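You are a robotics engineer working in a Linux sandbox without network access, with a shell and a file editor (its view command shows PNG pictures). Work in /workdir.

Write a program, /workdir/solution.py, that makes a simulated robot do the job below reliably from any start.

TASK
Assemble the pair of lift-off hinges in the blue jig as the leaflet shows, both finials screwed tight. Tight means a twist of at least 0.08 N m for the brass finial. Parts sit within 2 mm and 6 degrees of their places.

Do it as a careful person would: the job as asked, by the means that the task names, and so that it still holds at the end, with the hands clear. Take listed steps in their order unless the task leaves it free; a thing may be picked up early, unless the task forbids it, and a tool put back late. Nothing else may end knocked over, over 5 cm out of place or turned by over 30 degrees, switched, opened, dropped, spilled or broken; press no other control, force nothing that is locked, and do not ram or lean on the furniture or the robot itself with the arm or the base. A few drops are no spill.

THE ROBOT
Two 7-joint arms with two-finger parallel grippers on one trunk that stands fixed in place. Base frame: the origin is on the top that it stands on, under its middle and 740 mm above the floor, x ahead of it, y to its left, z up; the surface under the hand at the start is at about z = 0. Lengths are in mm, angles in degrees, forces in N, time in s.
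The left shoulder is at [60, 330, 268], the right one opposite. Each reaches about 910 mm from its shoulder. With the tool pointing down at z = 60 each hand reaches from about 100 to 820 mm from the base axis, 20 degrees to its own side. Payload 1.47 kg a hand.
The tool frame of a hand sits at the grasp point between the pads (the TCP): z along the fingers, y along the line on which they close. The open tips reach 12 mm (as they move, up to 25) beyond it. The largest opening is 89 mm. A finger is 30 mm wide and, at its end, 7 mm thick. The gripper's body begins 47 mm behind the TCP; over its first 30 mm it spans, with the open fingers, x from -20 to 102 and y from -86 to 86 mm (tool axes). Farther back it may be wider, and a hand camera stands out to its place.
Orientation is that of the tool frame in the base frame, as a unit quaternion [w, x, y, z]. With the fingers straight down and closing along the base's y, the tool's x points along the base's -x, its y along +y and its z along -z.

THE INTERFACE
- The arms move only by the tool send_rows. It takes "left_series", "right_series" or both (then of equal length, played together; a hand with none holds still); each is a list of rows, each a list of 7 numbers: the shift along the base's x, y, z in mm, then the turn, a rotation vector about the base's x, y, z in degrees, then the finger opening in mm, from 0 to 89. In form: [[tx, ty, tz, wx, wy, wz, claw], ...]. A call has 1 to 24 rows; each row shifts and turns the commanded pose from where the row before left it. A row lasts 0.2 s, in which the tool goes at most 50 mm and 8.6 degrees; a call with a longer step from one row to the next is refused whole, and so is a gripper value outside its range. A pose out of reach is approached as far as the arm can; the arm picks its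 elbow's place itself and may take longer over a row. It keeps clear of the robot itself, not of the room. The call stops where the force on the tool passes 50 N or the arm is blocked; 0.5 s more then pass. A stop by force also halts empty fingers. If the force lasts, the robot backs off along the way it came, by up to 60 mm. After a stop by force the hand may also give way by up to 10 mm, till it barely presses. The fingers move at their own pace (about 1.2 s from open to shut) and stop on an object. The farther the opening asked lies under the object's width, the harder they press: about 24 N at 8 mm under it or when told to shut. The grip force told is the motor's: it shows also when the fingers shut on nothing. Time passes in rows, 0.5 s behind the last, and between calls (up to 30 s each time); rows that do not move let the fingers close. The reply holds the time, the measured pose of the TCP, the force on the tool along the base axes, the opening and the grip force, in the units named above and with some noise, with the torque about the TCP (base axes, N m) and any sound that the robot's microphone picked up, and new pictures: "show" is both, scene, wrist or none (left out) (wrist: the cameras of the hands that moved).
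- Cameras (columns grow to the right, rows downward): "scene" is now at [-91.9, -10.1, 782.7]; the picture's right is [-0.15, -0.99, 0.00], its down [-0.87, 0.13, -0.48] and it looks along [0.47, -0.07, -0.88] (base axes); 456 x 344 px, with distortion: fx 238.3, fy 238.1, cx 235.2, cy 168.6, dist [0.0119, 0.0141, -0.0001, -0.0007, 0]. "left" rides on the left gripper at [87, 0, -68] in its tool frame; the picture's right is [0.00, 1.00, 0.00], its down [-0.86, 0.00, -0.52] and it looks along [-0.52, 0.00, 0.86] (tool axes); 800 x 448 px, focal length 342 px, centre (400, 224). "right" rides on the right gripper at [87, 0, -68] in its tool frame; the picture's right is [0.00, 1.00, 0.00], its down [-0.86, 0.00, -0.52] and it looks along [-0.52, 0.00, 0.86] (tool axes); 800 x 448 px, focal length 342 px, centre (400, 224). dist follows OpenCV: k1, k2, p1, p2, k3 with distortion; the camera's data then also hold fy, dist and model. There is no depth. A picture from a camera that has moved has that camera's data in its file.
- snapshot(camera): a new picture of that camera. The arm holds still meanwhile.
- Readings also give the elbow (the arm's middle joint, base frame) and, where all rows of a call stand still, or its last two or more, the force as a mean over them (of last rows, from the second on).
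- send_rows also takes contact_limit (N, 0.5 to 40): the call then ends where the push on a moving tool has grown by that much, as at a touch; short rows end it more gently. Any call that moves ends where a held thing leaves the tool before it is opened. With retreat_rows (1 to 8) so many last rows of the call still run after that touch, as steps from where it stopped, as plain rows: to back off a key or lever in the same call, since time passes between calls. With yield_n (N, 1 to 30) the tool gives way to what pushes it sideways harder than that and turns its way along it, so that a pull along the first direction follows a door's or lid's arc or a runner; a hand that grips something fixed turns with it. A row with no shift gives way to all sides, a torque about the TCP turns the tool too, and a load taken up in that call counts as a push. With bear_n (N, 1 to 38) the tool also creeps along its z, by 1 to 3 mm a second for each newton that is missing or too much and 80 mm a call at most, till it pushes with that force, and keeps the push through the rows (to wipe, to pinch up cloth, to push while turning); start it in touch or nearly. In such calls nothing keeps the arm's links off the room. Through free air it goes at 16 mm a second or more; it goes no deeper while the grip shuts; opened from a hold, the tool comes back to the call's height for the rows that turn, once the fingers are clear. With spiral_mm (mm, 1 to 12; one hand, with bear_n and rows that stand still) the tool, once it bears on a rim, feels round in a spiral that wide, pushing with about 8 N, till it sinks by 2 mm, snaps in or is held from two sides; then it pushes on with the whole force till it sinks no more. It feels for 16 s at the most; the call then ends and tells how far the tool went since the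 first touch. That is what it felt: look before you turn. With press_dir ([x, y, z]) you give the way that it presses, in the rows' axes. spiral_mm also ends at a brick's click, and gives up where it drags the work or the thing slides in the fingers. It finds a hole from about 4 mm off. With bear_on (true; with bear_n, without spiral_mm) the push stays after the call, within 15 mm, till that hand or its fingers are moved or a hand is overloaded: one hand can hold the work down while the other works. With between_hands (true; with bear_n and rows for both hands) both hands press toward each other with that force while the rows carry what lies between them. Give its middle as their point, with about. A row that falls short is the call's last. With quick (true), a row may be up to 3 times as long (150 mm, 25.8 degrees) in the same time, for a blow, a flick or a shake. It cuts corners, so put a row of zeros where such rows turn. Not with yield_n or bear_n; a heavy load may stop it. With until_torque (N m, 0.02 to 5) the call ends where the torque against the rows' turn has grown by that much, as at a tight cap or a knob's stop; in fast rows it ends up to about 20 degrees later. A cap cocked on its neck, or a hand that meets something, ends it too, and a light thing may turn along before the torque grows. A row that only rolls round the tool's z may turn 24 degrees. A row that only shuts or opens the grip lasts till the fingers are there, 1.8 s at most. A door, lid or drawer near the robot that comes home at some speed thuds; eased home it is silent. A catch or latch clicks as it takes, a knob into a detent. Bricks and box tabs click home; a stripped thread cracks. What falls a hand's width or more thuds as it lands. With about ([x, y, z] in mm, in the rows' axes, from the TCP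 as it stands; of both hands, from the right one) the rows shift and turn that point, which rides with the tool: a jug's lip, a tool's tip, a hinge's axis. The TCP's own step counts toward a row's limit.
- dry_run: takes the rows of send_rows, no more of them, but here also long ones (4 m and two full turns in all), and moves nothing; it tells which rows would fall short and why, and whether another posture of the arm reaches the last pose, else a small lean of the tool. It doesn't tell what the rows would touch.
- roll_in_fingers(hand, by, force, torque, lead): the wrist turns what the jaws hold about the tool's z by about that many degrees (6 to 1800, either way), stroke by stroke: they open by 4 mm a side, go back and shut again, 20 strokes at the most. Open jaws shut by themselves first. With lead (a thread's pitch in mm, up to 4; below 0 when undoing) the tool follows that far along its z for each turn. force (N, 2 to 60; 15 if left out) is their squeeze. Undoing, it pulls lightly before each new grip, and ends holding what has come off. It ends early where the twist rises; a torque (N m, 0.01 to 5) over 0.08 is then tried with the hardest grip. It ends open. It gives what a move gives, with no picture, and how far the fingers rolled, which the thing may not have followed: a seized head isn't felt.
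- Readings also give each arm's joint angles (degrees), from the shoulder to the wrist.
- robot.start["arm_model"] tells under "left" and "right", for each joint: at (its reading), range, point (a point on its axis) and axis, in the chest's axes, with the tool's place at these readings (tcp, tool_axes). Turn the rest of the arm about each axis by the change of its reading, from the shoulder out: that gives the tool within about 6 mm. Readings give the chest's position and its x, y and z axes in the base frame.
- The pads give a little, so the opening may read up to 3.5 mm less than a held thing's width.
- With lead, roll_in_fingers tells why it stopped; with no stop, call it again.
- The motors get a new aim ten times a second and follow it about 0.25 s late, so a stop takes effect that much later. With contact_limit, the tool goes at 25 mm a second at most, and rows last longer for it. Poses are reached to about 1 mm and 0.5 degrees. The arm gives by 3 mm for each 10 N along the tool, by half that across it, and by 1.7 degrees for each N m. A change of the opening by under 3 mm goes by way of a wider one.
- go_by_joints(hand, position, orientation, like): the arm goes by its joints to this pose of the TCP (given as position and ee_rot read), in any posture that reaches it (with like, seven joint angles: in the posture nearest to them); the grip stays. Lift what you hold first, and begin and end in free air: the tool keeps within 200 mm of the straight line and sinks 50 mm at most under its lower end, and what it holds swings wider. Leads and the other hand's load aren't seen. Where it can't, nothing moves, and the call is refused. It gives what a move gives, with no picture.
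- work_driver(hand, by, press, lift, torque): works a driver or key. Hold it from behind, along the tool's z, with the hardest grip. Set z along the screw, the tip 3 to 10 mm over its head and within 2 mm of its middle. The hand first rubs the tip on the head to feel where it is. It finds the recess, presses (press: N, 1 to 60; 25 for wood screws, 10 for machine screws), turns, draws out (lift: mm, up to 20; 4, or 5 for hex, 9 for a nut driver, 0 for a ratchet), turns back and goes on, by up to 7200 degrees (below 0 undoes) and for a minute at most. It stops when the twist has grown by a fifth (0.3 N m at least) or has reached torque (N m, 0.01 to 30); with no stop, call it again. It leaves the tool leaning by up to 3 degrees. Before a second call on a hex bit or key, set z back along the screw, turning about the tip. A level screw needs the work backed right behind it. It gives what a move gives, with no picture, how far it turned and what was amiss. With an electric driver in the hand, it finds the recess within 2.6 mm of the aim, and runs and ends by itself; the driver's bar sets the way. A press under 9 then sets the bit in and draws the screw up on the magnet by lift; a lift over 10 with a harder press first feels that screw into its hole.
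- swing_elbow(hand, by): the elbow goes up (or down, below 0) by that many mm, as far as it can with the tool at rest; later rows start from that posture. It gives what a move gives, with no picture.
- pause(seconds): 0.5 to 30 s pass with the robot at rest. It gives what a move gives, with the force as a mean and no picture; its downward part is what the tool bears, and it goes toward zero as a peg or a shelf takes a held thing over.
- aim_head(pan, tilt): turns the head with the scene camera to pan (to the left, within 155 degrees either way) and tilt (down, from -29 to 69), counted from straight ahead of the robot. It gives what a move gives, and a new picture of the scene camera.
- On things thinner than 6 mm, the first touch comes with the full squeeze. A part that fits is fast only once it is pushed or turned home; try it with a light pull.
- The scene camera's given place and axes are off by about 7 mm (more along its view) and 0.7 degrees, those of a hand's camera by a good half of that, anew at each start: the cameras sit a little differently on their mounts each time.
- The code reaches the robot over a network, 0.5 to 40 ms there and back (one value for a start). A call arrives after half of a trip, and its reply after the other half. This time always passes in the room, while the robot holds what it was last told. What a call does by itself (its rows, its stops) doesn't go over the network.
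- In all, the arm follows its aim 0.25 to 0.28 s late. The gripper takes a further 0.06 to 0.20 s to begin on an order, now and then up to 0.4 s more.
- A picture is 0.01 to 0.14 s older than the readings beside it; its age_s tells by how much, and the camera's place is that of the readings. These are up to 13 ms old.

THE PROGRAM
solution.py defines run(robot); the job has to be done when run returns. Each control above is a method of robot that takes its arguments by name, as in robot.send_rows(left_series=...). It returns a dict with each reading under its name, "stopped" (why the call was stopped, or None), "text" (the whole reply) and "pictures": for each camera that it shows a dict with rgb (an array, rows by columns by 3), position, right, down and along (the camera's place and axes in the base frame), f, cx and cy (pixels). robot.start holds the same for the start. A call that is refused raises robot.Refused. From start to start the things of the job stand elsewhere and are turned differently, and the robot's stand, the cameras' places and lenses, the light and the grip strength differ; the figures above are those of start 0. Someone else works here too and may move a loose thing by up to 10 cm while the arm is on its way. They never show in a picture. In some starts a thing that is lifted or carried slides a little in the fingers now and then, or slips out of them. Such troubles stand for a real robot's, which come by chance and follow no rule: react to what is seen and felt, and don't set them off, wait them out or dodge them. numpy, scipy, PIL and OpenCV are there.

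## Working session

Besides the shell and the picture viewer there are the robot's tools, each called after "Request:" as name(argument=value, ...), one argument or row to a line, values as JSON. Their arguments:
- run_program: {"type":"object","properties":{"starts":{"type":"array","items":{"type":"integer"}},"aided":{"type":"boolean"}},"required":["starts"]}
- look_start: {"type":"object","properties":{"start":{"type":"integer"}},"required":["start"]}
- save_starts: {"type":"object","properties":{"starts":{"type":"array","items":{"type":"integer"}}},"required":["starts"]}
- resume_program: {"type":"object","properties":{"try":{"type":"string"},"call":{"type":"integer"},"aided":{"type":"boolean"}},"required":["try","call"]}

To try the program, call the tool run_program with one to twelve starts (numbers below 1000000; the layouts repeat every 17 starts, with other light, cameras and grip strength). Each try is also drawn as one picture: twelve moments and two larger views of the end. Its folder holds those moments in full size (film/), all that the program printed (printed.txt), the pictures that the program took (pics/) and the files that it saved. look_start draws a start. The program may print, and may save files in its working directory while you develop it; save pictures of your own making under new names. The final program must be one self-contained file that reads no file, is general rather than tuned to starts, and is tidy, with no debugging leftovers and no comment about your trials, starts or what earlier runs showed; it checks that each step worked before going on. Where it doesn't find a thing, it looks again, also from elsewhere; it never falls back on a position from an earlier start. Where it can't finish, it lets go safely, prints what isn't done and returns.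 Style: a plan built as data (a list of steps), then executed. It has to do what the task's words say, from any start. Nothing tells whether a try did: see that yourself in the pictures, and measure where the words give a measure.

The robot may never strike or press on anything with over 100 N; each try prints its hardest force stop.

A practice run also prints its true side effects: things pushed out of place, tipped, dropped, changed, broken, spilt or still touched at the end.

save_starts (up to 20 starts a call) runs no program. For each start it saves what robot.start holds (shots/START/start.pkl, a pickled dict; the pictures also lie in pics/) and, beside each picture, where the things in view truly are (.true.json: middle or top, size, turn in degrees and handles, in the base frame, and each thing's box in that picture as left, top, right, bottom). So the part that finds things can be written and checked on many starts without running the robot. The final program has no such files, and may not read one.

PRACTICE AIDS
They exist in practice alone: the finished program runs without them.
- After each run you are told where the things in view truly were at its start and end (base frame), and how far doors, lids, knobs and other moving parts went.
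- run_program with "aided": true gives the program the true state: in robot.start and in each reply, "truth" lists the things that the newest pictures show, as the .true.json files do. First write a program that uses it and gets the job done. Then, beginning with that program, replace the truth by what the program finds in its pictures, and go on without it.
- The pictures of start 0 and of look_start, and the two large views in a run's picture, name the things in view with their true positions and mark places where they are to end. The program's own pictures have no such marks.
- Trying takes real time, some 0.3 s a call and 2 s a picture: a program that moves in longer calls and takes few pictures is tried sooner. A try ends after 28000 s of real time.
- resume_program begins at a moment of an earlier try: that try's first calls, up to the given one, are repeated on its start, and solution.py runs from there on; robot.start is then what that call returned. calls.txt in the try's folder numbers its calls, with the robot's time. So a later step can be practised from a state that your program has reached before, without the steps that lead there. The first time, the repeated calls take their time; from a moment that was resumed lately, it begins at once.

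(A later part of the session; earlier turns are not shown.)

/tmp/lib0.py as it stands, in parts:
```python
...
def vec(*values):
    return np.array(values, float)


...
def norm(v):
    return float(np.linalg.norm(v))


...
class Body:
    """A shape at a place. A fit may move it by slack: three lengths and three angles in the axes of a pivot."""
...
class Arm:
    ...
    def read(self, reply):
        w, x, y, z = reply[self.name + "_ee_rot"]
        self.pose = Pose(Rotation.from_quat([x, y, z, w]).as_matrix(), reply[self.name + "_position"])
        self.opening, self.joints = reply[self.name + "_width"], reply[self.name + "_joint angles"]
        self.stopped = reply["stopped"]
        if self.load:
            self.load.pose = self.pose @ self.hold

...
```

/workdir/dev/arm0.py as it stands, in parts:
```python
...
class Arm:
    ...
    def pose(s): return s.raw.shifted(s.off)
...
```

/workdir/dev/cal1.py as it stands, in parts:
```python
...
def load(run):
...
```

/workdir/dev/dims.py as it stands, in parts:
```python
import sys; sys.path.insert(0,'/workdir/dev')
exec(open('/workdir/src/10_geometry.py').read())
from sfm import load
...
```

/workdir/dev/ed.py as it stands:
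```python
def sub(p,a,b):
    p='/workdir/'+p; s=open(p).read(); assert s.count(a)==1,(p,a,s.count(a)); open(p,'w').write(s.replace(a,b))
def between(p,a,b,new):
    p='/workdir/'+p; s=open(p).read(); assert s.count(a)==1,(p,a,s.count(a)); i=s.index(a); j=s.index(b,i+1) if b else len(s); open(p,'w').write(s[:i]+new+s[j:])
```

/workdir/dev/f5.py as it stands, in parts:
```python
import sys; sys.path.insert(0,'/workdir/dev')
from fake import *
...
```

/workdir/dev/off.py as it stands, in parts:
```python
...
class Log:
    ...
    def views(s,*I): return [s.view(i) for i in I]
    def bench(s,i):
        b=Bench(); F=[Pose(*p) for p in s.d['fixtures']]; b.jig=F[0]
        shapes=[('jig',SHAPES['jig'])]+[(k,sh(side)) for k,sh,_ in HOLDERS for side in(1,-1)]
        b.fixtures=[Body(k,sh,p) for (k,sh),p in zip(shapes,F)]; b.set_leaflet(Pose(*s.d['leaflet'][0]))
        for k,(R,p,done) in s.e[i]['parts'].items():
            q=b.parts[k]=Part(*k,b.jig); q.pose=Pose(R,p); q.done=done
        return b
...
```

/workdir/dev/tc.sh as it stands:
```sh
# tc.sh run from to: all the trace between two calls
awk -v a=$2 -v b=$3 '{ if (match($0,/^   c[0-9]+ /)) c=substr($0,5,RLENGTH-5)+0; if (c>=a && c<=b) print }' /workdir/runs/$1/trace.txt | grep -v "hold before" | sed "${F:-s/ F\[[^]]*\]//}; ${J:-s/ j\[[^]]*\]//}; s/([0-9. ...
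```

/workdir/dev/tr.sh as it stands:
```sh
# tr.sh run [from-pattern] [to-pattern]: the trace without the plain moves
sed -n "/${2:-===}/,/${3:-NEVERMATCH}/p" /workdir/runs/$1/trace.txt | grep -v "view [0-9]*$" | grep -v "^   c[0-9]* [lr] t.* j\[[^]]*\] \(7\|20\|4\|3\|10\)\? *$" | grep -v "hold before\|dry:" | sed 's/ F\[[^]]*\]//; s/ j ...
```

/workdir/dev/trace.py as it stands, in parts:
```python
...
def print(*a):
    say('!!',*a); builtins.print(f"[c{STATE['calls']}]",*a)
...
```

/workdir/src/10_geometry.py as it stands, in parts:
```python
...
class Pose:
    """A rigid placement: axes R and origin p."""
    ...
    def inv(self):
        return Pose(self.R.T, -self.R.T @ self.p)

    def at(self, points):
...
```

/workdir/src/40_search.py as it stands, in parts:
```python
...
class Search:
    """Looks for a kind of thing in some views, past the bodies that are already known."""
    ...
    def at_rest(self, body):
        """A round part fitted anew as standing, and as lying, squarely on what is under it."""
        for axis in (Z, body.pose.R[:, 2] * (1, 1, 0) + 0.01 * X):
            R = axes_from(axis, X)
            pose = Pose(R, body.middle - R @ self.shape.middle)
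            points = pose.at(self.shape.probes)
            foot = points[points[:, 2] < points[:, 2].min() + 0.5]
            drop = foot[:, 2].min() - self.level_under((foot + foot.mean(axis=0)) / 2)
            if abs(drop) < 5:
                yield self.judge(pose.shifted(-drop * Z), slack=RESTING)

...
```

```bash
cd /workdir && for s in 35 40 41 51 52 53 54 55 56 57 58 59; do echo -n "$s "; grep -m1 "  jig " runs/029_start$s/trace.txt | cut -c1-200; done; W=190 sh dev/tr.sh 029_start57 "=== seat" "does not enter" | head -30
```

```text
35   jig [279.7 -20.3   0. ] r[ 0.  0. -0.] [0.8, 0.79, 0.76, 0.83, 0.82] [-1.82  0.63 -4.24 -0.07  0.45 -0.16] [-0.94 -4.24  1.38 -0.12 -0.32  0.38] (8.4s)
40   jig [ 329.8 -120.7   -0. ] r[-0.   0.  -0.1] [0.74, 0.66, 0.62, 0.77, 0.74] [ 0.97  0.96  3.   -0.27  0.18  0.04] [ 2.38  4.27  5.09 -0.08  0.27 -0.22] (8.6s)
41   jig [330.1  79.7   0. ] r[ 0.  0. -0.] [0.83, 0.78, 0.78, 0.82, 0.82] [-1.15  0.63 -9.09  0.01  0.23  0.06] [-1.93 -3.06  8.29  0.25  0.19  0.39] (9.1s)
51   jig [330.1 -70.1   0. ] r[ 0.   0.  -0.1] [0.8, 0.74, 0.78, 0.82, 0.85] [ 1.4  -4.27  3.07  0.24 -0.19  0.38] [ 3.95  0.13 -1.27  0.08 -0.27  0.49] (9.3s)
52   jig [280.  -20.2   0. ] r[-0. -0.  0.] [0.86, 0.8, 0.79, 0.83, 0.83] [-2.02 -1.34  5.03  0.21 -0.15 -0.1 ] [-2.25  5.03  4.07 -0.31  0.11 -0.03] (9.0s)
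53   jig [329.8 -70.2  -0. ] r[ 0.  0. -0.] [0.87, 0.81, 0.79, 0.84, 0.83] [ 0.37 -0.34 -3.61  0.08 -0.03 -0.35] [-2.35  0.66 -0.79 -0.06  0.01  0.1 ] (9.1s)
54   jig [280.  -70.4   0. ] r[ 0. -0.  0.] [0.71, 0.76, 0.72, 0.83, 0.78] [-3.45  2.98 11.36 -0.35  0.14  0.25] [ 3.4  -2.44 -8.57  0.22 -0.29  0.46] (8.6s)
55   jig [329.8  79.8  -0. ] r[ 0.  0. -0.] [0.79, 0.76, 0.76, 0.88, 0.86] [-1.03 -2.49 -3.29 -0.23 -0.09  0.05] [ 2.25 -0.96  0.03  0.09 -0.18  0.15] (9.0s)
56   jig [330.1 -70.6  -0. ] r[-0. -0. -0.] [0.78, 0.82, 0.78, 0.86, 0.84] [ 0.94 -4.02 -0.77  0.28  0.07 -0.28] [-2.25  0.4  -7.83 -0.04 -0.05  0.18] (9.2s)
57   jig [ 330.  -120.4   -0. ] r[ 0. -0.  0.] [0.78, 0.77, 0.7, 0.87, 0.8] [-0.52  3.62 -3.08 -0.   -0.08 -0.5 ] [-1.2   1.25 -0.78 -0.11  0.19 -0.2 ] (8.6s)
58   jig [330.   79.5   0. ] r[ 0. -0. -0.] [0.82, 0.76, 0.74, 0.83, 0.71] [ 1.51 -0.5  -3.93 -0.33 -0.06  0.09] [ 1.5  -0.47 -0.82  0.14 -0.22  0.  ] (9.1s)
59   jig [330.  -70.2  -0. ] r[ 0. -0.  0.] [0.82, 0.79, 0.77, 0.87, 0.83] [-0.35 -0.13  8.35 -0.23 -0.18  0.73] [ 2.08 -0.7  -6.8  -0.04  0.31  0.13] (9.2s)
=== seat ['left frame leaf'] c76 real 613
- take
 approach left use 0 cost 0.0 open 24 stroke None room 8.0 
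 judge [17] frame leaf mid [350.4 118.4 58.4] tilt 0.1 az -55 sup 0.49 merit 0.28 moved [ 0.6 -1. -0. ]
 c86 l t139.4 n5 p[350. 134.1 105.8] y90 l0 e[-0.2 0.4 -0.3] w23.6 6 
 clasp left use 0 cost 0.00 hold [31.6 -0. 96.8] r[ -0. 180. -0.]
 hold after [23.6 -0. 96.1] r[ 0. -179.9 -0. ] [18] sup 0.21 mid [350.3 121.1 58.6] tilt 0.1 | true [350, 119, 58] yaw 90.0 tilt 0 
- carry_to_station
 drift frame leaf 19 18 0.13
 hold after [23.6 -0. 96.1] r[ 0. -179.9 -0. ] [19] sup 0.14 mid [328.5 -30.1 110.2] tilt 0.2 | true [329, -45, 108] yaw 90.0 tilt 0 
 hinge aside [0. 0. 0.] 
 c96 l t150.3 n6 p[330.7 -23.7 125.5] y90 l0 e[0.9 0.1 8.2] w2.6 10 TOUCH 
 short 18.2 off [ 0.9 0.1 18.2] 
!! seat: the left frame leaf does not enter
```

```bash
cd /workdir && cat > dev/w2.py <<'E'
import pickle,glob,numpy as np
for f in sorted(glob.glob('/workdir/runs/02[89]*/log.pkl')):
    d=pickle.load(open(f,'rb'))
    err=lambda R: np.abs(R.T@R-np.eye(3)).max()
    worst=max(((err(R),k) for e in d['views'] for k,(R,p,_) in e['parts'].items()))
    hold=max([err(l[2]) for e in d['views'] for *_,l in e['arms'] if l]+[0])
    print(f.split('/')[-2],'jig %.1e'%err(d['fixtures'][0][0]),'parts %.1e'%worst[0],worst[1],'hold %.1e'%hold)
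E
python3 dev/w2.py
```

```text
028_start35 jig 1.3e-13 parts 1.1e-12 ('pin', -1) hold 1.3e-15
028_start37 jig 6.2e-14 parts 1.0e-10 ('door leaf', -1) hold 1.1e-11
028_start38 jig 1.3e-13 parts 8.9e-09 ('door leaf', 1) hold 9.9e-10
028_start39 jig 1.9e-13 parts 2.7e-10 ('frame leaf', 1) hold 3.0e-11
028_start40 jig 1.8e-13 parts 1.6e-05 ('frame leaf', -1) hold 1.6e-05
028_start41 jig 1.9e-13 parts 1.3e-05 ('door leaf', 1) hold 2.8e-10
028_start42 jig 6.2e-14 parts 6.4e-06 ('door leaf', -1) hold 7.1e-07
028_start43 jig 6.0e-14 parts 3.9e-10 ('door leaf', -1) hold 4.3e-11
028_start45 jig 1.2e-13 parts 1.7e-10 ('frame leaf', 1) hold 1.9e-11
028_start46 jig 6.5e-14 parts 1.2e-09 ('door leaf', 1) hold 1.3e-10
028_start48 jig 1.8e-13 parts 2.6e-10 ('frame leaf', -1) hold 2.9e-11
028_start50 jig 1.3e-13 parts 1.9e-10 ('frame leaf', 1) hold 2.1e-11
029_start35 jig 1.1e-11 parts 1.8e-08 ('finial', 1) hold 1.9e-09
029_start40 jig 8.5e-05 parts 1.2e-01 ('frame leaf', 1) hold 1.2e-01
029_start41 jig 1.6e-10 parts 2.3e-07 ('frame leaf', -1) hold 2.5e-08
029_start51 jig 9.3e-10 parts 1.4e-06 ('frame leaf', -1) hold 1.5e-07
029_start52 jig 9.1e-10 parts 1.3e-06 ('frame leaf', 1) hold 1.5e-07
029_start53 jig 3.6e-09 parts 5.2e-06 ('frame leaf', 1) hold 5.8e-07
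029_start54 jig 5.8e-07 parts 8.4e-04 ('frame leaf', -1) hold 9.4e-05
029_start55 jig 1.8e-02 parts 8.4e-01 ('frame leaf', 1) hold 2.8e-01
029_start56 jig 5.9e-07 parts 8.7e-04 ('frame leaf', -1) hold 9.6e-05
029_start57 jig 1.8e-02 parts 5.1e+00 ('frame leaf', 1) hold 3.9e-01
029_start58 jig 1.7e-04 parts 2.8e-01 ('frame leaf', 1) hold 2.8e-01
029_start59 jig 6.3e-05 parts 8.8e-02 ('frame leaf', -1) hold 1.0e-02
```

```bash
cd /workdir && cat > /tmp/e.py <<'E'
import sys; sys.path.insert(0,'/workdir/dev')
from ed import *
sub('src/10_geometry.py','''        return Pose(self.R.T, -self.R.T @ self.p)
''','''        R = np.linalg.inv(self.R)       # with the transpose, rounding errors would grow from fit to fit
        return Pose(R, -R @ self.p)
''')
E
python3 /tmp/e.py; W=200 sh dev/tc.sh 029_start41 216 263 | grep -v "view [0-9]*$"
```

```text
c216 r n6 p[ 244.2 -180.6 67.7] y150 l0 e[-0.2 1. -0.3] w32.4 7 
c217 r n3 p[ 244.4 -181. 55.7] y150 l0 e[ 0. 0.6 -0.3] w32.4 7 
c218 r n4 p[ 244.9 -182.2 50.6] y150 l0 e[ 0.5 -0.6 0.6] w32.4 6 
clasp right use 0 cost 0.00 hold [ 0. 0. 26.1] r[ 0. 180. 0.]
c219 r n1 p[ 244.9 -182.2 50.5] y150 l0 e[ 0.5 -0.6 0.5] w15.6 
hold after [ 0. 0.1 26.6] r[ -0. -179.6 0. ] [42] sup 0.74 mid [ 244.8 -182.3 26.9] tilt 0.0 | true [245, -182, 27] yaw 77.0 tilt 0 
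c221 r n7 p[ 243.8 -182.6 85.8] y150 l0 e[-0.6 -1. 0.8] w15.6 20 
- carry_to_station
c224 r n1 p[325. 4.6 154.3] y92 l1 e[-0.1 -0.1 0. ] w29.8 
c224 r n11 p[325. 4.6 154.3] y92 l1 e[-5. -9.2 -0.3] w29.8 
!! seat: the right ring has slipped out of the right hand
- find right ring
c225 r n1 p[325. 4.6 154.2] y92 l1 e[-0.1 -0.1 -0.1] w89.0 
c227 r n7 p[293.8 -66.6 100. ] y120 l0 e[ 1.9 -0.7 0. ] w89.0 
c230 r n23 p[302.7 -49.3 99.7] y270 l15 e[ 0.4 -0.3 -0.3] w89.0 
c234 r n34 p[260.2 -21.7 165.3] y30 l15 e[2.3 0.4 0.3] w89.0 
judge [44, 43, 45] ring mid [301.8 -47.9 10.4] tilt 0.5 az 42 sup 0.22 merit 0.11 moved [-0.5 -0.1 0.4]
spot [248. -11. 4.] [43, 44, 45] ring mid [248.5 -9.8 2.9] tilt 0.0 az 132 sup 0.78 merit 0.74
recognise True ring mid [248.5 -9.8 2.9] tilt 0.0 az 132 | true [248, -10, 3] yaw 5.0 tilt 0 
- take
c237 r n1 p[260.3 -21.7 165.4] y30 l15 e[2.4 0.4 0.4] w33.4 
c238 r n14 p[252. -9.7 70.8] y105 l0 e[ 3.5 0.1 -0.2] w33.4 
approach right use 0 cost 0.0 open 33 stroke None room 8.0 
judge [46] ring mid [248.4 -10. 2.9] tilt 0.0 az -176 sup 0.87 merit 0.56 moved [-0.1 -0.2 -0. ]
c240 r n6 p[249.9 -9.4 44.2] y105 l0 e[1.5 0.6 0.2] w33.4 7 
c241 r n3 p[249. -10.1 30.7] y105 l0 e[ 0.6 -0.1 -1.3] w33.4 7 
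c242 r n4 p[248.9 -9.9 25. ] y105 l0 e[ 0.5 0.1 -1. ] w33.4 6 
clasp right use 0 cost 0.00 hold [-0. 0. 26.1] r[ 0. 180. 0.]
c243 r n1 p[249. -9.6 25.5] y105 l0 e[ 0.6 0.4 -0.5] w15.4 
hold after [-0.8 0.1 25.6] r[ 0. 179.7 -0. ] [47] sup 0.76 mid [249. -10.2 2.9] tilt 0.2 | true [249, -10, 3] yaw 4.0 tilt 0 
c245 r n7 p[249.1 -9.8 61.2] y105 l0 e[0.7 0.2 0.2] w15.4 20 
- carry_to_station
c247 r n7 p[331.7 15.5 154.9] y90 l0 e[1.7 1.2 1.3] w15.4 
drift ring 48 47 0.16
hold after [-0.9 0.1 25.6] r[ 0. 179.7 -0. ] [48] sup 0.85 mid [331.9 14.7 132.3] tilt 0.3 | true [332, 15, 133] yaw 19.0 tilt 0 
hinge aside [-0.3 0.4 -0. ] 
c249 r n3 p[329.9 18.6 141.4] y90 l0 e[0.2 0.8 0.8] w15.4 7 
c250 r n3 p[330.4 17.9 130.1] y90 l0 e[ 0.7 0.1 -0.5] w15.4 7 
c251 r n1 p[331. 13.6 125.9] y90 l0 e[ 1.3 -1.2 -0.7] w12.3 7 
c252 r n6 p[330.7 14.3 126.3] y90 l1 e[ 1. -0.5 10.7] w3.3 10 TOUCH 
short 43.7 off [ 0.7 -0.1 43.7] 
c253 r n8 p[331.4 14.7 162.5] y90 l0 e[0.7 0.4 1.2] w3.3 20 
!! seat: the right ring does not enter
- carry_to_station
!! seat: no arm finds a way there
c255 r n13 p[ 282.1 -381.5 319.7] y90 l0 e[ 2.1 -1.5 -0.3] w3.3 
- carry_to_station
!! seat: no arm finds a way there
- carry_to_station
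!! seat: no arm finds a way there
- carry_to_station
!! seat: no arm finds a way there
- carry_to_station
!! seat: no arm finds a way there
- carry_to_station
!! seat: no arm finds a way there
- carry_to_station
!! seat: no arm finds a way there
- carry_to_station
!! seat: no arm finds a way there
- carry_to_station
!! seat: no arm finds a way there
- carry_to_station
!! seat: no arm finds a way there
- carry_to_station
!! seat: no arm finds a way there
- carry_to_station
!! seat: no arm finds a way there
!! Not done: seat right ring, seat left door leaf, seat right door leaf, screw left finial, screw right finial, check left finial, check right finial
=== leave [] c255 real 779
- set_down
c257 r n19 p[ 467.4 -319.1 112.2] y210 l1 e[11.6 1.6 61.7] w3.3 stopped in row 19 (right hand): the force on the tool passed its limit at 50 N (the readings are from after the stop); the commanded pos
!! leave: stopped in row 19 (right hand): the force on the tool passed its limit at 50 N (the readings are from after the stop); the commanded pose is now the measured one
c258 r n2 p[ 465.2 -317.8 153. ] y210 l1 e[-2.2 1.3 -0.6] w3.0 
c260 r n18 p[ 278.2 -379.3 317.6] y90 l0 e[-1.8 0.7 -2.4] w3.0 
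- set_down
c262 r n19 p[ 477. -323.4 101. ] y211 l3 e[21.2 -2.7 50.5] w3.0 stopped in row 19 (right hand): the force on the tool passed its limit at 57 N (the readings are from after the stop); the commanded pos
!! leave: stopped in row 19 (right hand): the force on the tool passed its limit at 57 N (the readings are from after the stop); the commanded pose is now the measured one
c263 r n3 p[ 479.1 -322. 158.9] y210 l4 e[2.1 1.4 5. ] w3.0 
```

View /workdir/runs/029_start41/film.png

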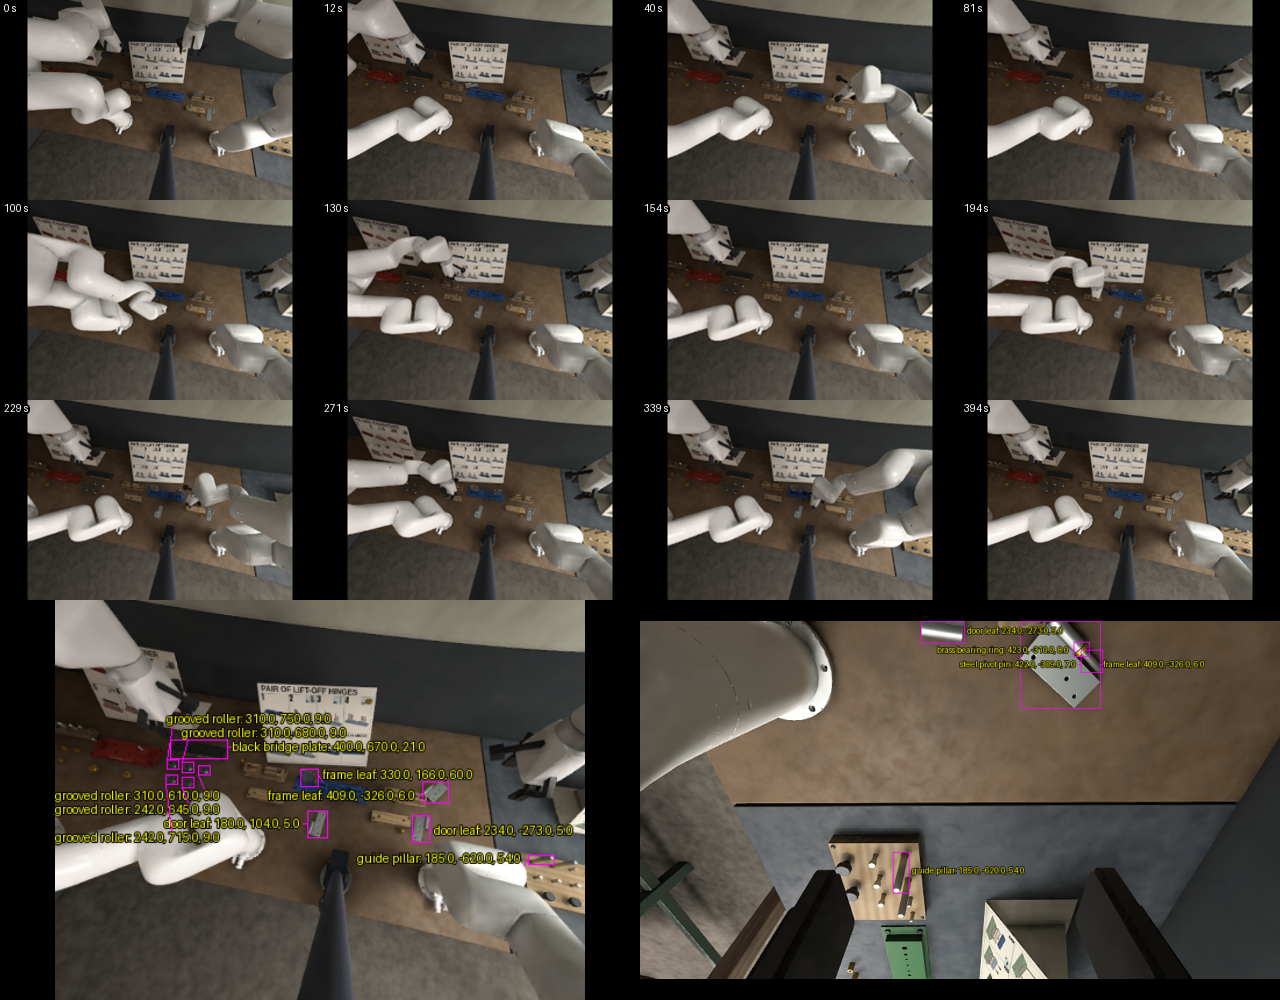

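```bash
cd /workdir && cat > dev/w3.py <<'E'
import re,glob,collections
out=collections.Counter(); big=[]
for f in sorted(glob.glob('/workdir/runs/02[3-9]*/trace.txt')):
    L=open(f).read().split('\n'); held={}; pend=None; kind=''
    for l in L:
        m=re.match(r'=== \w+ \[.\w+ ([\w ]+)',l)
        if m: kind=m[1]
        m=re.match(r'  clasp (\w)\w+ use (\d)',l)
        if m: pend=(m[1],m[2])
        m=re.match(r'   c(\d+) ([lr]) t\S+ n(\d+) .* w([\d.]+) j',l)
        if m:
            a,w=m[2],float(m[4])
            if pend and pend[0]==a: held[a]=(w,pend[1]); pend=None
            elif a in held:
                d=w-held[a][0]
                if d>5 or w<1.2: held.pop(a)
                else:
                    out[round(d*2)/2]+=1
                    if abs(d)>0.9 and (f,held[a]) not in [b[:2] for b in big]: big.append((f,held[a],m[1],w,kind))
print(sorted(out.items()))
for b in big: print(b[0].split('/')[-2],*b[1:])
E
python3 dev/w3.py; W=210 sh dev/tr.sh 029_start59 "slipped out of the left" "=== screw ..right" | grep -v "^ judge\|^ spot" | head -70
```

```text
[(-12.5, 7), (-12.0, 4), (-11.0, 1), (-3.0, 1), (-1.5, 6), (-1.0, 11), (-0.5, 126), (0.0, 2661), (1.5, 3), (3.0, 2)]
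023_start0 (31.5, '1') 378 29.9 door leaf
027_start10 (31.3, '1') 413 29.8 door leaf
027_start10 (31.4, '1') 486 20.4 door leaf
027_start13 (31.2, '3') 55 30.0 door leaf
029_start35 (8.1, '0') 219 7.1 pin
029_start40 (31.3, '3') 61 30.0 door leaf
029_start41 (15.4, '0') 251 12.3 ring
!! screw: the left finial has slipped out of the left hand
- find left finial
 recognise True finial mid [449.5 315. 13.3] tilt 0.0 az -176 | true [449, 315, 13] yaw 45.0 tilt 180 
- take
 approach left use 0 cost 0.0 open 34 stroke None room 8.0 
 c429 l t643.4 n4 p[448.8 314.7 33.4] y210 l0 e[-0.2 0. -0.6] w34.0 6 
 clasp left use 0 cost 0.00 hold [ 0. 0. 34.] r[ 0. 180. 0.]
 hold after [-0.5 -0. 33.3] r[ -0. -179.7 -0. ] [84] sup 0.64 mid [448.3 314.4 13.3] tilt 0.0 | true [449, 315, 13] yaw 45.0 tilt 180 
- carry_to_station
 drift finial 85 84 0.55
 hold after [-0.5 -0.1 33.3] r[ 0. -179.7 -0. ] [85] sup 0.68 mid [330.3 -4.7 152.2] tilt 0.2 | true [330, -6, 152] yaw -75.0 tilt 180 
 hinge aside [-0.1 0.3 -0. ] 
 c439 l t655.8 n12 p[330.4 -4.9 143.4] y90 l0 e[ 0.6 -0.4 9.1] w16.9 5 TOUCH 
 short 5.1 off [ 0.5 -0. 5.1] 
 roll 440 {'stopped': None, 'time': 704.7, 'fingers rolled': 720, 'strokes': 6} [331.2, -3.9, 143.7]
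 roll 441 {'stopped': None, 'time': 753.9, 'fingers rolled': 720, 'strokes': 6} [330.4, -3.6, 143.8]
 roll 442 {'stopped': None, 'time': 803.9, 'fingers rolled': 720, 'strokes': 6} [329.8, -3.3, 143.1]
 roll 443 {'stopped': None, 'time': 853, 'fingers rolled': 720, 'strokes': 6} [330.1, -3.1, 143.2]
- find left finial
 hinge aside [0.6 1.3 0. ] 
 recognise True finial mid [330.9 -2.3 123.2] tilt 0.2 az 104 | true [331, -3, 121] yaw -82.0 tilt 177 
!! screw: the left finial is not tight
 recognise True finial mid [331. -2.5 122.8] tilt 0.3 az 96 | true [331, -3, 121] yaw -82.0 tilt 177 
 recognise True finial mid [ 256.8 -471.7 7.7] tilt 89.9 az -144 | true [257, -472, 8] yaw -55.0 tilt 90 
- take
 approach right use 0 cost 0.0 open 34 stroke None room 8.0 
 c499 r t913.6 n4 p[331.6 -2.1 142.8] y135 l1 e[ 0.7 0.1 -0.4] w33.9 6 
 clasp right use 0 cost 0.00 hold [ 0. 0. 34.] r[ 0. 180. 0.]
 hold after [ 0.9 0. 33.4] r[ -0. -180. -0.] [102] sup 0.64 mid [332.3 -1.6 122.7] tilt 0.6 | true [331, -3, 121] yaw -81.0 tilt 178 
 roll 502 {'stopped': None, 'time': 963.8, 'fingers rolled': 720, 'strokes': 6} [329.5, -2.2, 144]
 roll 503 {'stopped': None, 'time': 1013.6, 'fingers rolled': 720, 'strokes': 6} [329.3, -3.4, 144.2]
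 roll 504 {'stopped': None, 'time': 1062.8, 'fingers rolled': 720, 'strokes': 6} [328.8, -3.2, 143.7]
 roll 505 {'stopped': None, 'time': 1112.3, 'fingers rolled': 720, 'strokes': 6} [328.1, -3.1, 142.3]
- find left finial
 hinge aside [-0.6 1. -0. ] 
 recognise True finial mid [330.4 -2.2 120.7] tilt 0.1 az 118 | true [330, -2, 121] yaw -79.0 tilt 171 
!! screw: the left finial is not tight
- find left finial
 hinge aside [-1. 0.8 -0. ] 
 recognise True finial mid [330.9 -1.5 122.2] tilt 0.3 az 118 | true [330, -2, 121] yaw -79.0 tilt 171 
- take
 approach left use 0 cost 0.0 open 34 stroke None room 8.0 
 c535 l t1148.3 n4 p[331. -1.3 142.4] y60 l0 e[-0.4 -0.4 -0.1] w33.9 6 
 clasp left use 0 cost 0.00 hold [ 0. 0. 34.] r[ 0. 180. 0.]
 hold after [-0.1 -0. 33.3] r[ 0. -179.8 -0. ] [110] sup 0.50 mid [331.1 -1.1 122.1] tilt 0.4 | true [331, -2, 121] yaw -78.0 tilt 172 
- carry_to_station
 drift finial 111 110 0.32
 hold after [-0. -0.1 33.3] r[ 0. -179.8 -0. ] [111] sup 0.63 mid [329.9 -4.1 152. ] tilt 0.0 | true [330, -5, 151] yaw -56.0 tilt 172 
 hinge aside [-1. 0.8 0. ] 
 c545 l t1157.9 n11 p[329.2 -4. 143.6] y90 l0 e[ 0.3 -0.4 9.3] w16.8 5 TOUCH 
 short 5.3 off [-0.7 0.4 5.3] 
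 roll 546 {'stopped': 'the grip shut on nothing', 'time': 1177, 'fingers rolled': 110, 'strokes': 2} [329.5, -4.1, 140.3]
- find left finial
 hinge aside [-0.6 1. 0. ] 
 recognise True finial mid [261.8 -12.8 8.3] tilt 90.0 az 36 | true [262, -13, 9] yaw -55.0 tilt 90 
!! screw: the left finial is not tight
- find left finial
 recognise True finial mid [262.1 -12.9 9.2] tilt 89.9 az 35 | true [262, -13, 9] yaw -55.0 tilt 90 
- take
 approach left use 3 cost 1.4 open 29 stroke None room 8.0 
 c575 l t1248.0 n7 p[258.3 -15.6 26.3] y35 l5 e[0.4 0.1 3.2] w29.5 6 
 clasp left use 3 cost 1.40 hold [10.2 -0. 17. ] r[ 65.3 -65.4 -71.8]
- set_down
 c581 l t1259.5 n16 p[207.6 -74.1 26.5] y125 l5 e[-0.2 0.1 10.3] w16.5 2.5 TOUCH 
- find left finial
 recognise True finial mid [204.8 -70.2 8.4] tilt 89.9 az 126 | true [205, -71, 8] yaw 35.0 tilt 90 
- take
 approach left use 2 cost 1.2 open 34 stroke None room 8.0 
 c607 l t1302.4 n7 p[193.7 -55.2 25.4] y126 l60 e[-0.2 -0.5 2.8] w34.3 6 TOUCH 
 clasp left use 2 cost 1.23 hold [ 0.3 0. 36.9] r[-110.4 -110.4 29.6]
```

```bash
cd /workdir && cat > /tmp/e.py <<'E'
import sys; sys.path.insert(0,'/workdir/dev')
from ed import *
sub('src/40_search.py','''        for axis in (Z, body.pose.R[:, 2] * (1, 1, 0) + 0.01 * X):''','''        for axis in (Z, body.pose.R[:, 2] * (1, 1, 0) + 0.01 * X, -Z)[:2 + (self.kind == "finial")]:''')
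E
python3 /tmp/e.py; cat > dev/w4.py <<'E'
from off import *
import re
for run in sys.argv[1:]:
    L=Log(run); T=open(f'/workdir/runs/{run}/trace.txt').read().split('\n')
    for i,l in enumerate(T):
        m=re.match(r' +spot \[([^]]*)\] \[([^]]*)\] finial mid \[([^]]*)\].*merit ([\d.]+)',l)
        if not m or float(m[4])<0.42: continue
        spot=vec(*map(float,m[1].split())); V=[int(x) for x in m[2].split(',')]
        tr=[t for v in V for t in L.e[v]['truth'] if 'finial' in t['name'] and norm(spot-t['centre'])<15]
        if not tr or 30<tr[0]['tilt']<150: continue
        b=L.bench(max(V)); 
        if not b.parts: b.parts={}
        known=[k for k in b.known() if not(k.kind=='finial' and norm(k.middle-spot)<25)]
        S=Search('finial',L.views(*V),known,spot)
        mid=vec(*map(float,m[3].split())); body=Body('finial',S.shape,Pose(None,mid-S.shape.middle))
        R=[r for r in S.at_rest(body) if abs(r.pose.R[2,2])>.9]
        print(run[-2:],V,'true tilt',tr[0]['tilt'],*[f"| {r.pose.R[2,2]:+.0f} sup {r.support:.2f} mer {r.merit:.2f} m*c {r.merit*r.cover:.3f}" for r in R],flush=True)
E
cd dev; export OMP_NUM_THREADS=1 OPENBLAS_NUM_THREADS=1; (python3 w4.py 029_start59 029_start35 029_start51 029_start53 029_start54 > /tmp/a.txt 2>&1 &) ; python3 w4.py 028_start39 028_start38 028_start43 028_start45 028_start46 028_start48 > /tmp/b.txt 2>&1; sleep 8; cat /tmp/a.txt /tmp/b.txt
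```

```text
59 [6, 3, 1] true tilt 0 | +1 sup 0.74 mer 0.71 m*c 0.218 | -1 sup 0.66 mer 0.64 m*c 0.188
59 [6, 3, 1] true tilt 0 | +1 sup 0.74 mer 0.71 m*c 0.219 | -1 sup 0.66 mer 0.64 m*c 0.190
59 [82, 80, 81] true tilt 180 | +1 sup 0.60 mer 0.58 m*c 0.844 | -1 sup 0.68 mer 0.66 m*c 0.977
59 [123, 124, 125] true tilt 0 | +1 sup 0.78 mer 0.75 m*c 0.848 | -1 sup 0.48 mer 0.46 m*c 0.500
59 [134, 133, 135] true tilt 0 | +1 sup 0.86 mer 0.81 m*c 0.913 | -1 sup 0.49 mer 0.46 m*c 0.527
59 [139, 138, 140] true tilt 0 | +1 sup 0.77 mer 0.69 m*c 0.395 | -1 sup 0.52 mer 0.46 m*c 0.254
35 [9, 12, 10, 8, 7] true tilt 0 | +1 sup 0.86 mer 0.80 m*c 0.308 | -1 sup 0.64 mer 0.59 m*c 0.211
35 [19, 20, 21] true tilt 0 | +1 sup 0.80 mer 0.76 m*c 0.979 | -1 sup 0.56 mer 0.53 m*c 0.676
35 [81, 83, 82] true tilt 0 | +1 sup 0.76 mer 0.73 m*c 0.789 | -1 sup 0.55 mer 0.52 m*c 0.535
51 [6, 3, 2, 1, 4] true tilt 0 | +1 sup 0.78 mer 0.74 m*c 0.342 | -1 sup 0.66 mer 0.63 m*c 0.279
51 [8, 12, 10, 7, 5] true tilt 0 | +1 sup 0.79 mer 0.73 m*c 0.235 | -1 sup 0.67 mer 0.62 m*c 0.195
51 [8, 12, 10, 7, 5] true tilt 0 | +1 sup 0.79 mer 0.73 m*c 0.235 | -1 sup 0.67 mer 0.62 m*c 0.195
53 [91, 90, 92] true tilt 0 | +1 sup 0.79 mer 0.76 m*c 0.971 | -1 sup 0.47 mer 0.45 m*c 0.578
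53 [100, 102, 101] true tilt 0 | +1 sup 0.72 mer 0.69 m*c 0.780 | -1 sup 0.44 mer 0.41 m*c 0.465
54 [2, 8, 5, 11, 10] true tilt 0 | +1 sup 0.74 mer 0.69 m*c 0.297 | -1 sup 0.69 mer 0.65 m*c 0.271
54 [9, 8, 12, 10, 7] true tilt 0 | +1 sup 0.73 mer 0.67 m*c 0.262 | -1 sup 0.69 mer 0.63 m*c 0.233
54 [9, 8, 12, 10, 7] true tilt 0 | +1 sup 0.73 mer 0.67 m*c 0.262 | -1 sup 0.69 mer 0.63 m*c 0.233
39 [9, 12, 8, 10, 7] true tilt 0 | +1 sup 0.82 mer 0.78 m*c 0.390 | -1 sup 0.68 mer 0.64 m*c 0.304
39 [5, 11, 4, 10] true tilt 0 | +1 sup 0.66 mer 0.58 m*c 0.097 | -1 sup 0.54 mer 0.47 m*c 0.074
39 [5, 11, 4, 10] true tilt 0 | +1 sup 0.66 mer 0.58 m*c 0.097 | -1 sup 0.54 mer 0.47 m*c 0.074
39 [63, 57, 56, 62] true tilt 0 | +1 sup 0.65 mer 0.57 m*c 0.087 | -1 sup 0.51 mer 0.44 m*c 0.067
39 [61, 64, 60, 62, 59] true tilt 0 | +1 sup 0.80 mer 0.76 m*c 0.401 | -1 sup 0.68 mer 0.65 m*c 0.318
39 [89, 87, 88] true tilt 0 | +1 sup 0.79 mer 0.76 m*c 0.996 | -1 sup 0.49 mer 0.47 m*c 0.613
39 [106, 109, 105, 107, 104] true tilt 0 | +1 sup 0.81 mer 0.78 m*c 0.398 | -1 sup 0.67 mer 0.64 m*c 0.319
39 [147, 146, 148] true tilt 0 | +1 sup 0.79 mer 0.76 m*c 0.967 | -1 sup 0.48 mer 0.45 m*c 0.580
38 [9, 12, 8, 7, 5] true tilt 0 | +1 sup 0.68 mer 0.64 m*c 0.261 | -1 sup 0.51 mer 0.48 m*c 0.199
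38 [2, 3, 5, 6, 11] true tilt 0 | +1 sup 0.65 mer 0.58 m*c 0.176 | -1 sup 0.51 mer 0.46 m*c 0.136
38 [2, 3, 5, 6, 11] true tilt 0 | +1 sup 0.65 mer 0.58 m*c 0.177 | -1 sup 0.51 mer 0.45 m*c 0.141
38 [85, 87, 86] true tilt 0 | +1 sup 0.73 mer 0.68 m*c 0.789 | -1 sup 0.47 mer 0.45 m*c 0.529
43 [12, 9, 7, 10, 5] true tilt 0 | +1 sup 0.82 mer 0.70 m*c 0.151 | -1 sup 0.67 mer 0.56 m*c 0.123
43 [3, 5, 11, 4, 10] true tilt 0 | +1 sup 0.73 mer 0.66 m*c 0.183 | -1 sup 0.59 mer 0.54 m*c 0.143
43 [3, 5, 11, 4, 10] true tilt 0 | +1 sup 0.73 mer 0.66 m*c 0.184 | -1 sup 0.58 mer 0.52 m*c 0.135
45 [6, 3, 2, 1, 4] true tilt 0 | +1 sup 0.78 mer 0.72 m*c 0.245 | -1 sup 0.65 mer 0.59 m*c 0.192
45 [8, 9, 11, 12, 5] true tilt 0 | +1 sup 0.60 mer 0.52 m*c 0.141 | -1 sup 0.50 mer 0.42 m*c 0.117
45 [8, 9, 11, 12, 5] true tilt 0 | +1 sup 0.60 mer 0.52 m*c 0.141 | -1 sup 0.50 mer 0.42 m*c 0.117
46 [3, 1, 4, 11] true tilt 0 | +1 sup 0.72 mer 0.69 m*c 0.150 | -1 sup 0.62 mer 0.58 m*c 0.116
46 [8, 2, 11, 5, 10] true tilt 0 | +1 sup 0.74 mer 0.70 m*c 0.311 | -1 sup 0.59 mer 0.55 m*c 0.244
46 [3, 1, 4, 11] true tilt 0 | +1 sup 0.72 mer 0.69 m*c 0.150 | -1 sup 0.62 mer 0.58 m*c 0.116
48 [5, 11, 4, 10] true tilt 0 | +1 sup 0.78 mer 0.69 m*c 0.117 | -1 sup 0.65 mer 0.56 m*c 0.088
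48 [8, 11, 5, 10, 4] true tilt 0 | +1 sup 0.81 mer 0.67 m*c 0.155 | -1 sup 0.65 mer 0.53 m*c 0.119
48 [5, 11, 4, 10] true tilt 0 | +1 sup 0.78 mer 0.69 m*c 0.117 | -1 sup 0.65 mer 0.56 m*c 0.088
48 [63, 62, 64] true tilt 0 | +1 sup 0.84 mer 0.80 m*c 0.957 | -1 sup 0.53 mer 0.50 m*c 0.567
48 [75, 74, 76] true tilt 0 | +1 sup 0.81 mer 0.77 m*c 0.875 | -1 sup 0.55 mer 0.52 m*c 0.571
```

```bash
cd /workdir && W=150 sh dev/tc.sh 029_start59 76 86 | grep -v "view [0-9]*$"; echo ---; grep -B7 "no arm finds" runs/029_start35/trace.txt | cut -c1-190; echo ---;  grep -B6 "no arm finds" runs/029_start53/trace.txt | cut -c1-190; echo ---;  grep -B7 "no arm finds" runs/029_start56/trace.txt | cut -c1-190
```

```text
c76 r n1 p[ 255.9 -468.2 100. ] y90 l15 e[-0.3 0.5 0. ] w63.3 
c77 r n19 p[ 403.6 -429.1 74.9] y205 l22 e[0.1 0.6 0.6] w63.9 
approach right use 3 cost 2.0 open 64 stroke None room 8.0 
judge [17] door leaf mid [ 433.3 -414.7 5.7] tilt 89.7 az -115 sup 0.79 merit 0.77 moved [-0.1 -0.1 0. ]
c79 r n6 p[ 402.8 -428.9 47.1] y205 l22 e[-0.7 0.9 -0.2] w63.5 7 
c80 r n3 p[ 404. -430.2 35.3] y205 l22 e[ 0.5 -0.4 0. ] w63.5 7 
c81 r n7 p[ 404.2 -430.4 26.2] y205 l22 e[ 0.7 -0.6 0.9] w63.5 6 
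clasp right use 3 cost 1.99 hold [ -3.5 -76.5 21.3] r[-87.7 -25.1 -25.2]
c82 r n1 p[ 406.2 -430.3 27.5] y205 l22 e[ 2.7 -0.5 2.2] w47.1 
c83 r n7 p[ 406. -430.2 27.5] y205 l22 e[ 2.5 -0.4 -32.8] w46.5 20 TOUCH 
c84 r n1 p[ 406. -430.2 27.4] y205 l22 e[ 0. 0. -0.1] w60.9 
!! make_room: the part does not come free
- find right door leaf
c85 r n6 p[ 405.9 -429.9 152.7] y205 l22 e[-0.1 0.3 -0.5] w60.9 
c86 r n1 p[ 406.1 -430. 152.8] y205 l22 e[ 0.1 0.2 -0.4] w88.9 
---
   c395 view 72
  hinge aside [-0.1 -0.1  0. ] (0.0s)
      judge [72] door leaf mid [279.8 -70.6  60.6] tilt 0.1 az -1 sup 0.88 merit 0.75 moved [ 0.3 -0.1  0.6]
=== screw ['left finial'] c395 real 1020
- take
   c396 l t588.7 n1 p[280.1 -57.5 170.4] y89 l1 e[ 0.2  2.2 -1.3] F[-0.8, -0.1, -0.4] w88.8 j[-38, -51, 82, 123, 52, 76, -69]  
   c398 l t592.3 n15 p[279.2 409.2 316. ] y90 l0 e[-0.8 -0.5 -4. ] F[-1.0, -0.1, 0.4] w88.8 j[-35, -50, 10, 141, 7, 89, -119]  
!! screw: no arm finds a way there
---
=== make_room ['left door leaf'] c107 real 672
- take
   c108 r t204.5 n2 p[228.9 -67.4 143.2] y240 l15 e[-0.9  0.6 -0.4] F[0.5, 0.6, 0.4] w88.8 j[56, -29, -7, 161, 16, 44, 99]  
   c110 r t209.3 n21 p[ 277.1 -498.6  320.1] y90 l0 e[-2.9  1.6  0.1] F[0.3, 0.9, -0.2] w88.8 j[65, -87, -38, 129, -48, 126, -61]  
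  unwind right from [ 277. -499.  320.] [64.8, -86.8, -37.6, 128.8, -48.3, 125.6, -61.0]
  unwound c111 t211.4 [-6.8, -43.4, -20.7, 135.5, -14.4, 86.2, -111.2] None (0.0s)
!! make_room: no arm finds a way there
--
- take
   c122 l t227.0 n3 p[119.5  62.4 155.2] y240 l15 e[-0.8 -1.1  0.5] F[-0.1, -1.0, 0.9] w44.2 j[38, -52, 32, 167, 45, 59, 98]  
   c123 l t228.5 n1 p[119.5  62.3 155.1] y240 l15 e[-0.8 -1.2  0.4] F[-1.5, 0.3, 0.1] w88.9 j[38, -52, 32, 167, 45, 59, 98]  
   c125 l t233.3 n21 p[278.9 380.5 321.1] y90 l0 e[-1.1  0.5  1.1] F[-0.5, -0.9, -0.9] w88.9 j[61, -73, -33, 138, -34, 109, -52]  
  unwind left from [279. 380. 321.] [60.7, -73.2, -33.0, 137.6, -33.6, 109.3, -52.5]
  unwound c126 t235.4 [-10.6, -50.6, -1.4, 141.4, -0.9, 89.4, -101.6] None (0.0s)
!! make_room: no arm finds a way there
---
      dry: row 19: joint 2, 7 at its end; short by 13.0 mm and 8.0 degrees; no clear posture reaches the last pose from h
      dry: row 15: the arm would meet the robot's body; short by 32.0 mm and 7.0 degrees; no clear posture reaches the la
      dry: row 19: joint 2, 7 at its end; short by 13.0 mm and 8.0 degrees; no clear posture reaches the last pose from h
      dry: row 15: the arm would meet the robot's body; short by 31.0 mm and 7.0 degrees; no clear posture reaches the la
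      dry: row 18: joint 2, 7 at its end; short by 5.0 mm and 3.0 degrees; no clear posture reaches the last pose from he
      dry: row 15: the arm would meet the robot's body; short by 30.0 mm and 7.0 degrees; no clear posture reaches the la
      dry: row 18: joint 2, 7 at its end; short by 5.0 mm and 3.0 degrees; no clear posture reaches the last pose from he
!! seat: no arm finds a way there
```

```bash
cd /workdir && F='s/xx//' W=150 sh dev/tc.sh 029_start59 81 84; grep -h -B3 "does not come free" runs/0[12]*/trace.txt | grep TOUCH | cut -c1-140
```

```text
c81 r n7 p[ 404.2 -430.4 26.2] y205 l22 e[ 0.7 -0.6 0.9] F[0.7, -0.1, 0.4] w63.5 6 
clasp right use 3 cost 1.99 hold [ -3.5 -76.5 21.3] r[-87.7 -25.1 -25.2]
c82 r n1 p[ 406.2 -430.3 27.5] y205 l22 e[ 2.7 -0.5 2.2] F[1.4, -0.5, 1.8] w47.1 
c83 r n7 p[ 406. -430.2 27.5] y205 l22 e[ 2.5 -0.4 -32.8] F[-0.6, 0.7, 1.1] w46.5 20 TOUCH 
c84 r n1 p[ 406. -430.2 27.4] y205 l22 e[ 0. 0. -0.1] F[-0.8, 0.6, -0.1] w60.9 
!! make_room: the part does not come free
- find right door leaf
   c83 r t161.1 n7 p[ 406.  -430.2   27.5] y205 l22 e[  2.5  -0.4 -32.8] F[-0.6, 0.7, 1.1] w46.5 j[-135, -8, 117, 167, -18, -14, 28] 20 TOUC
```

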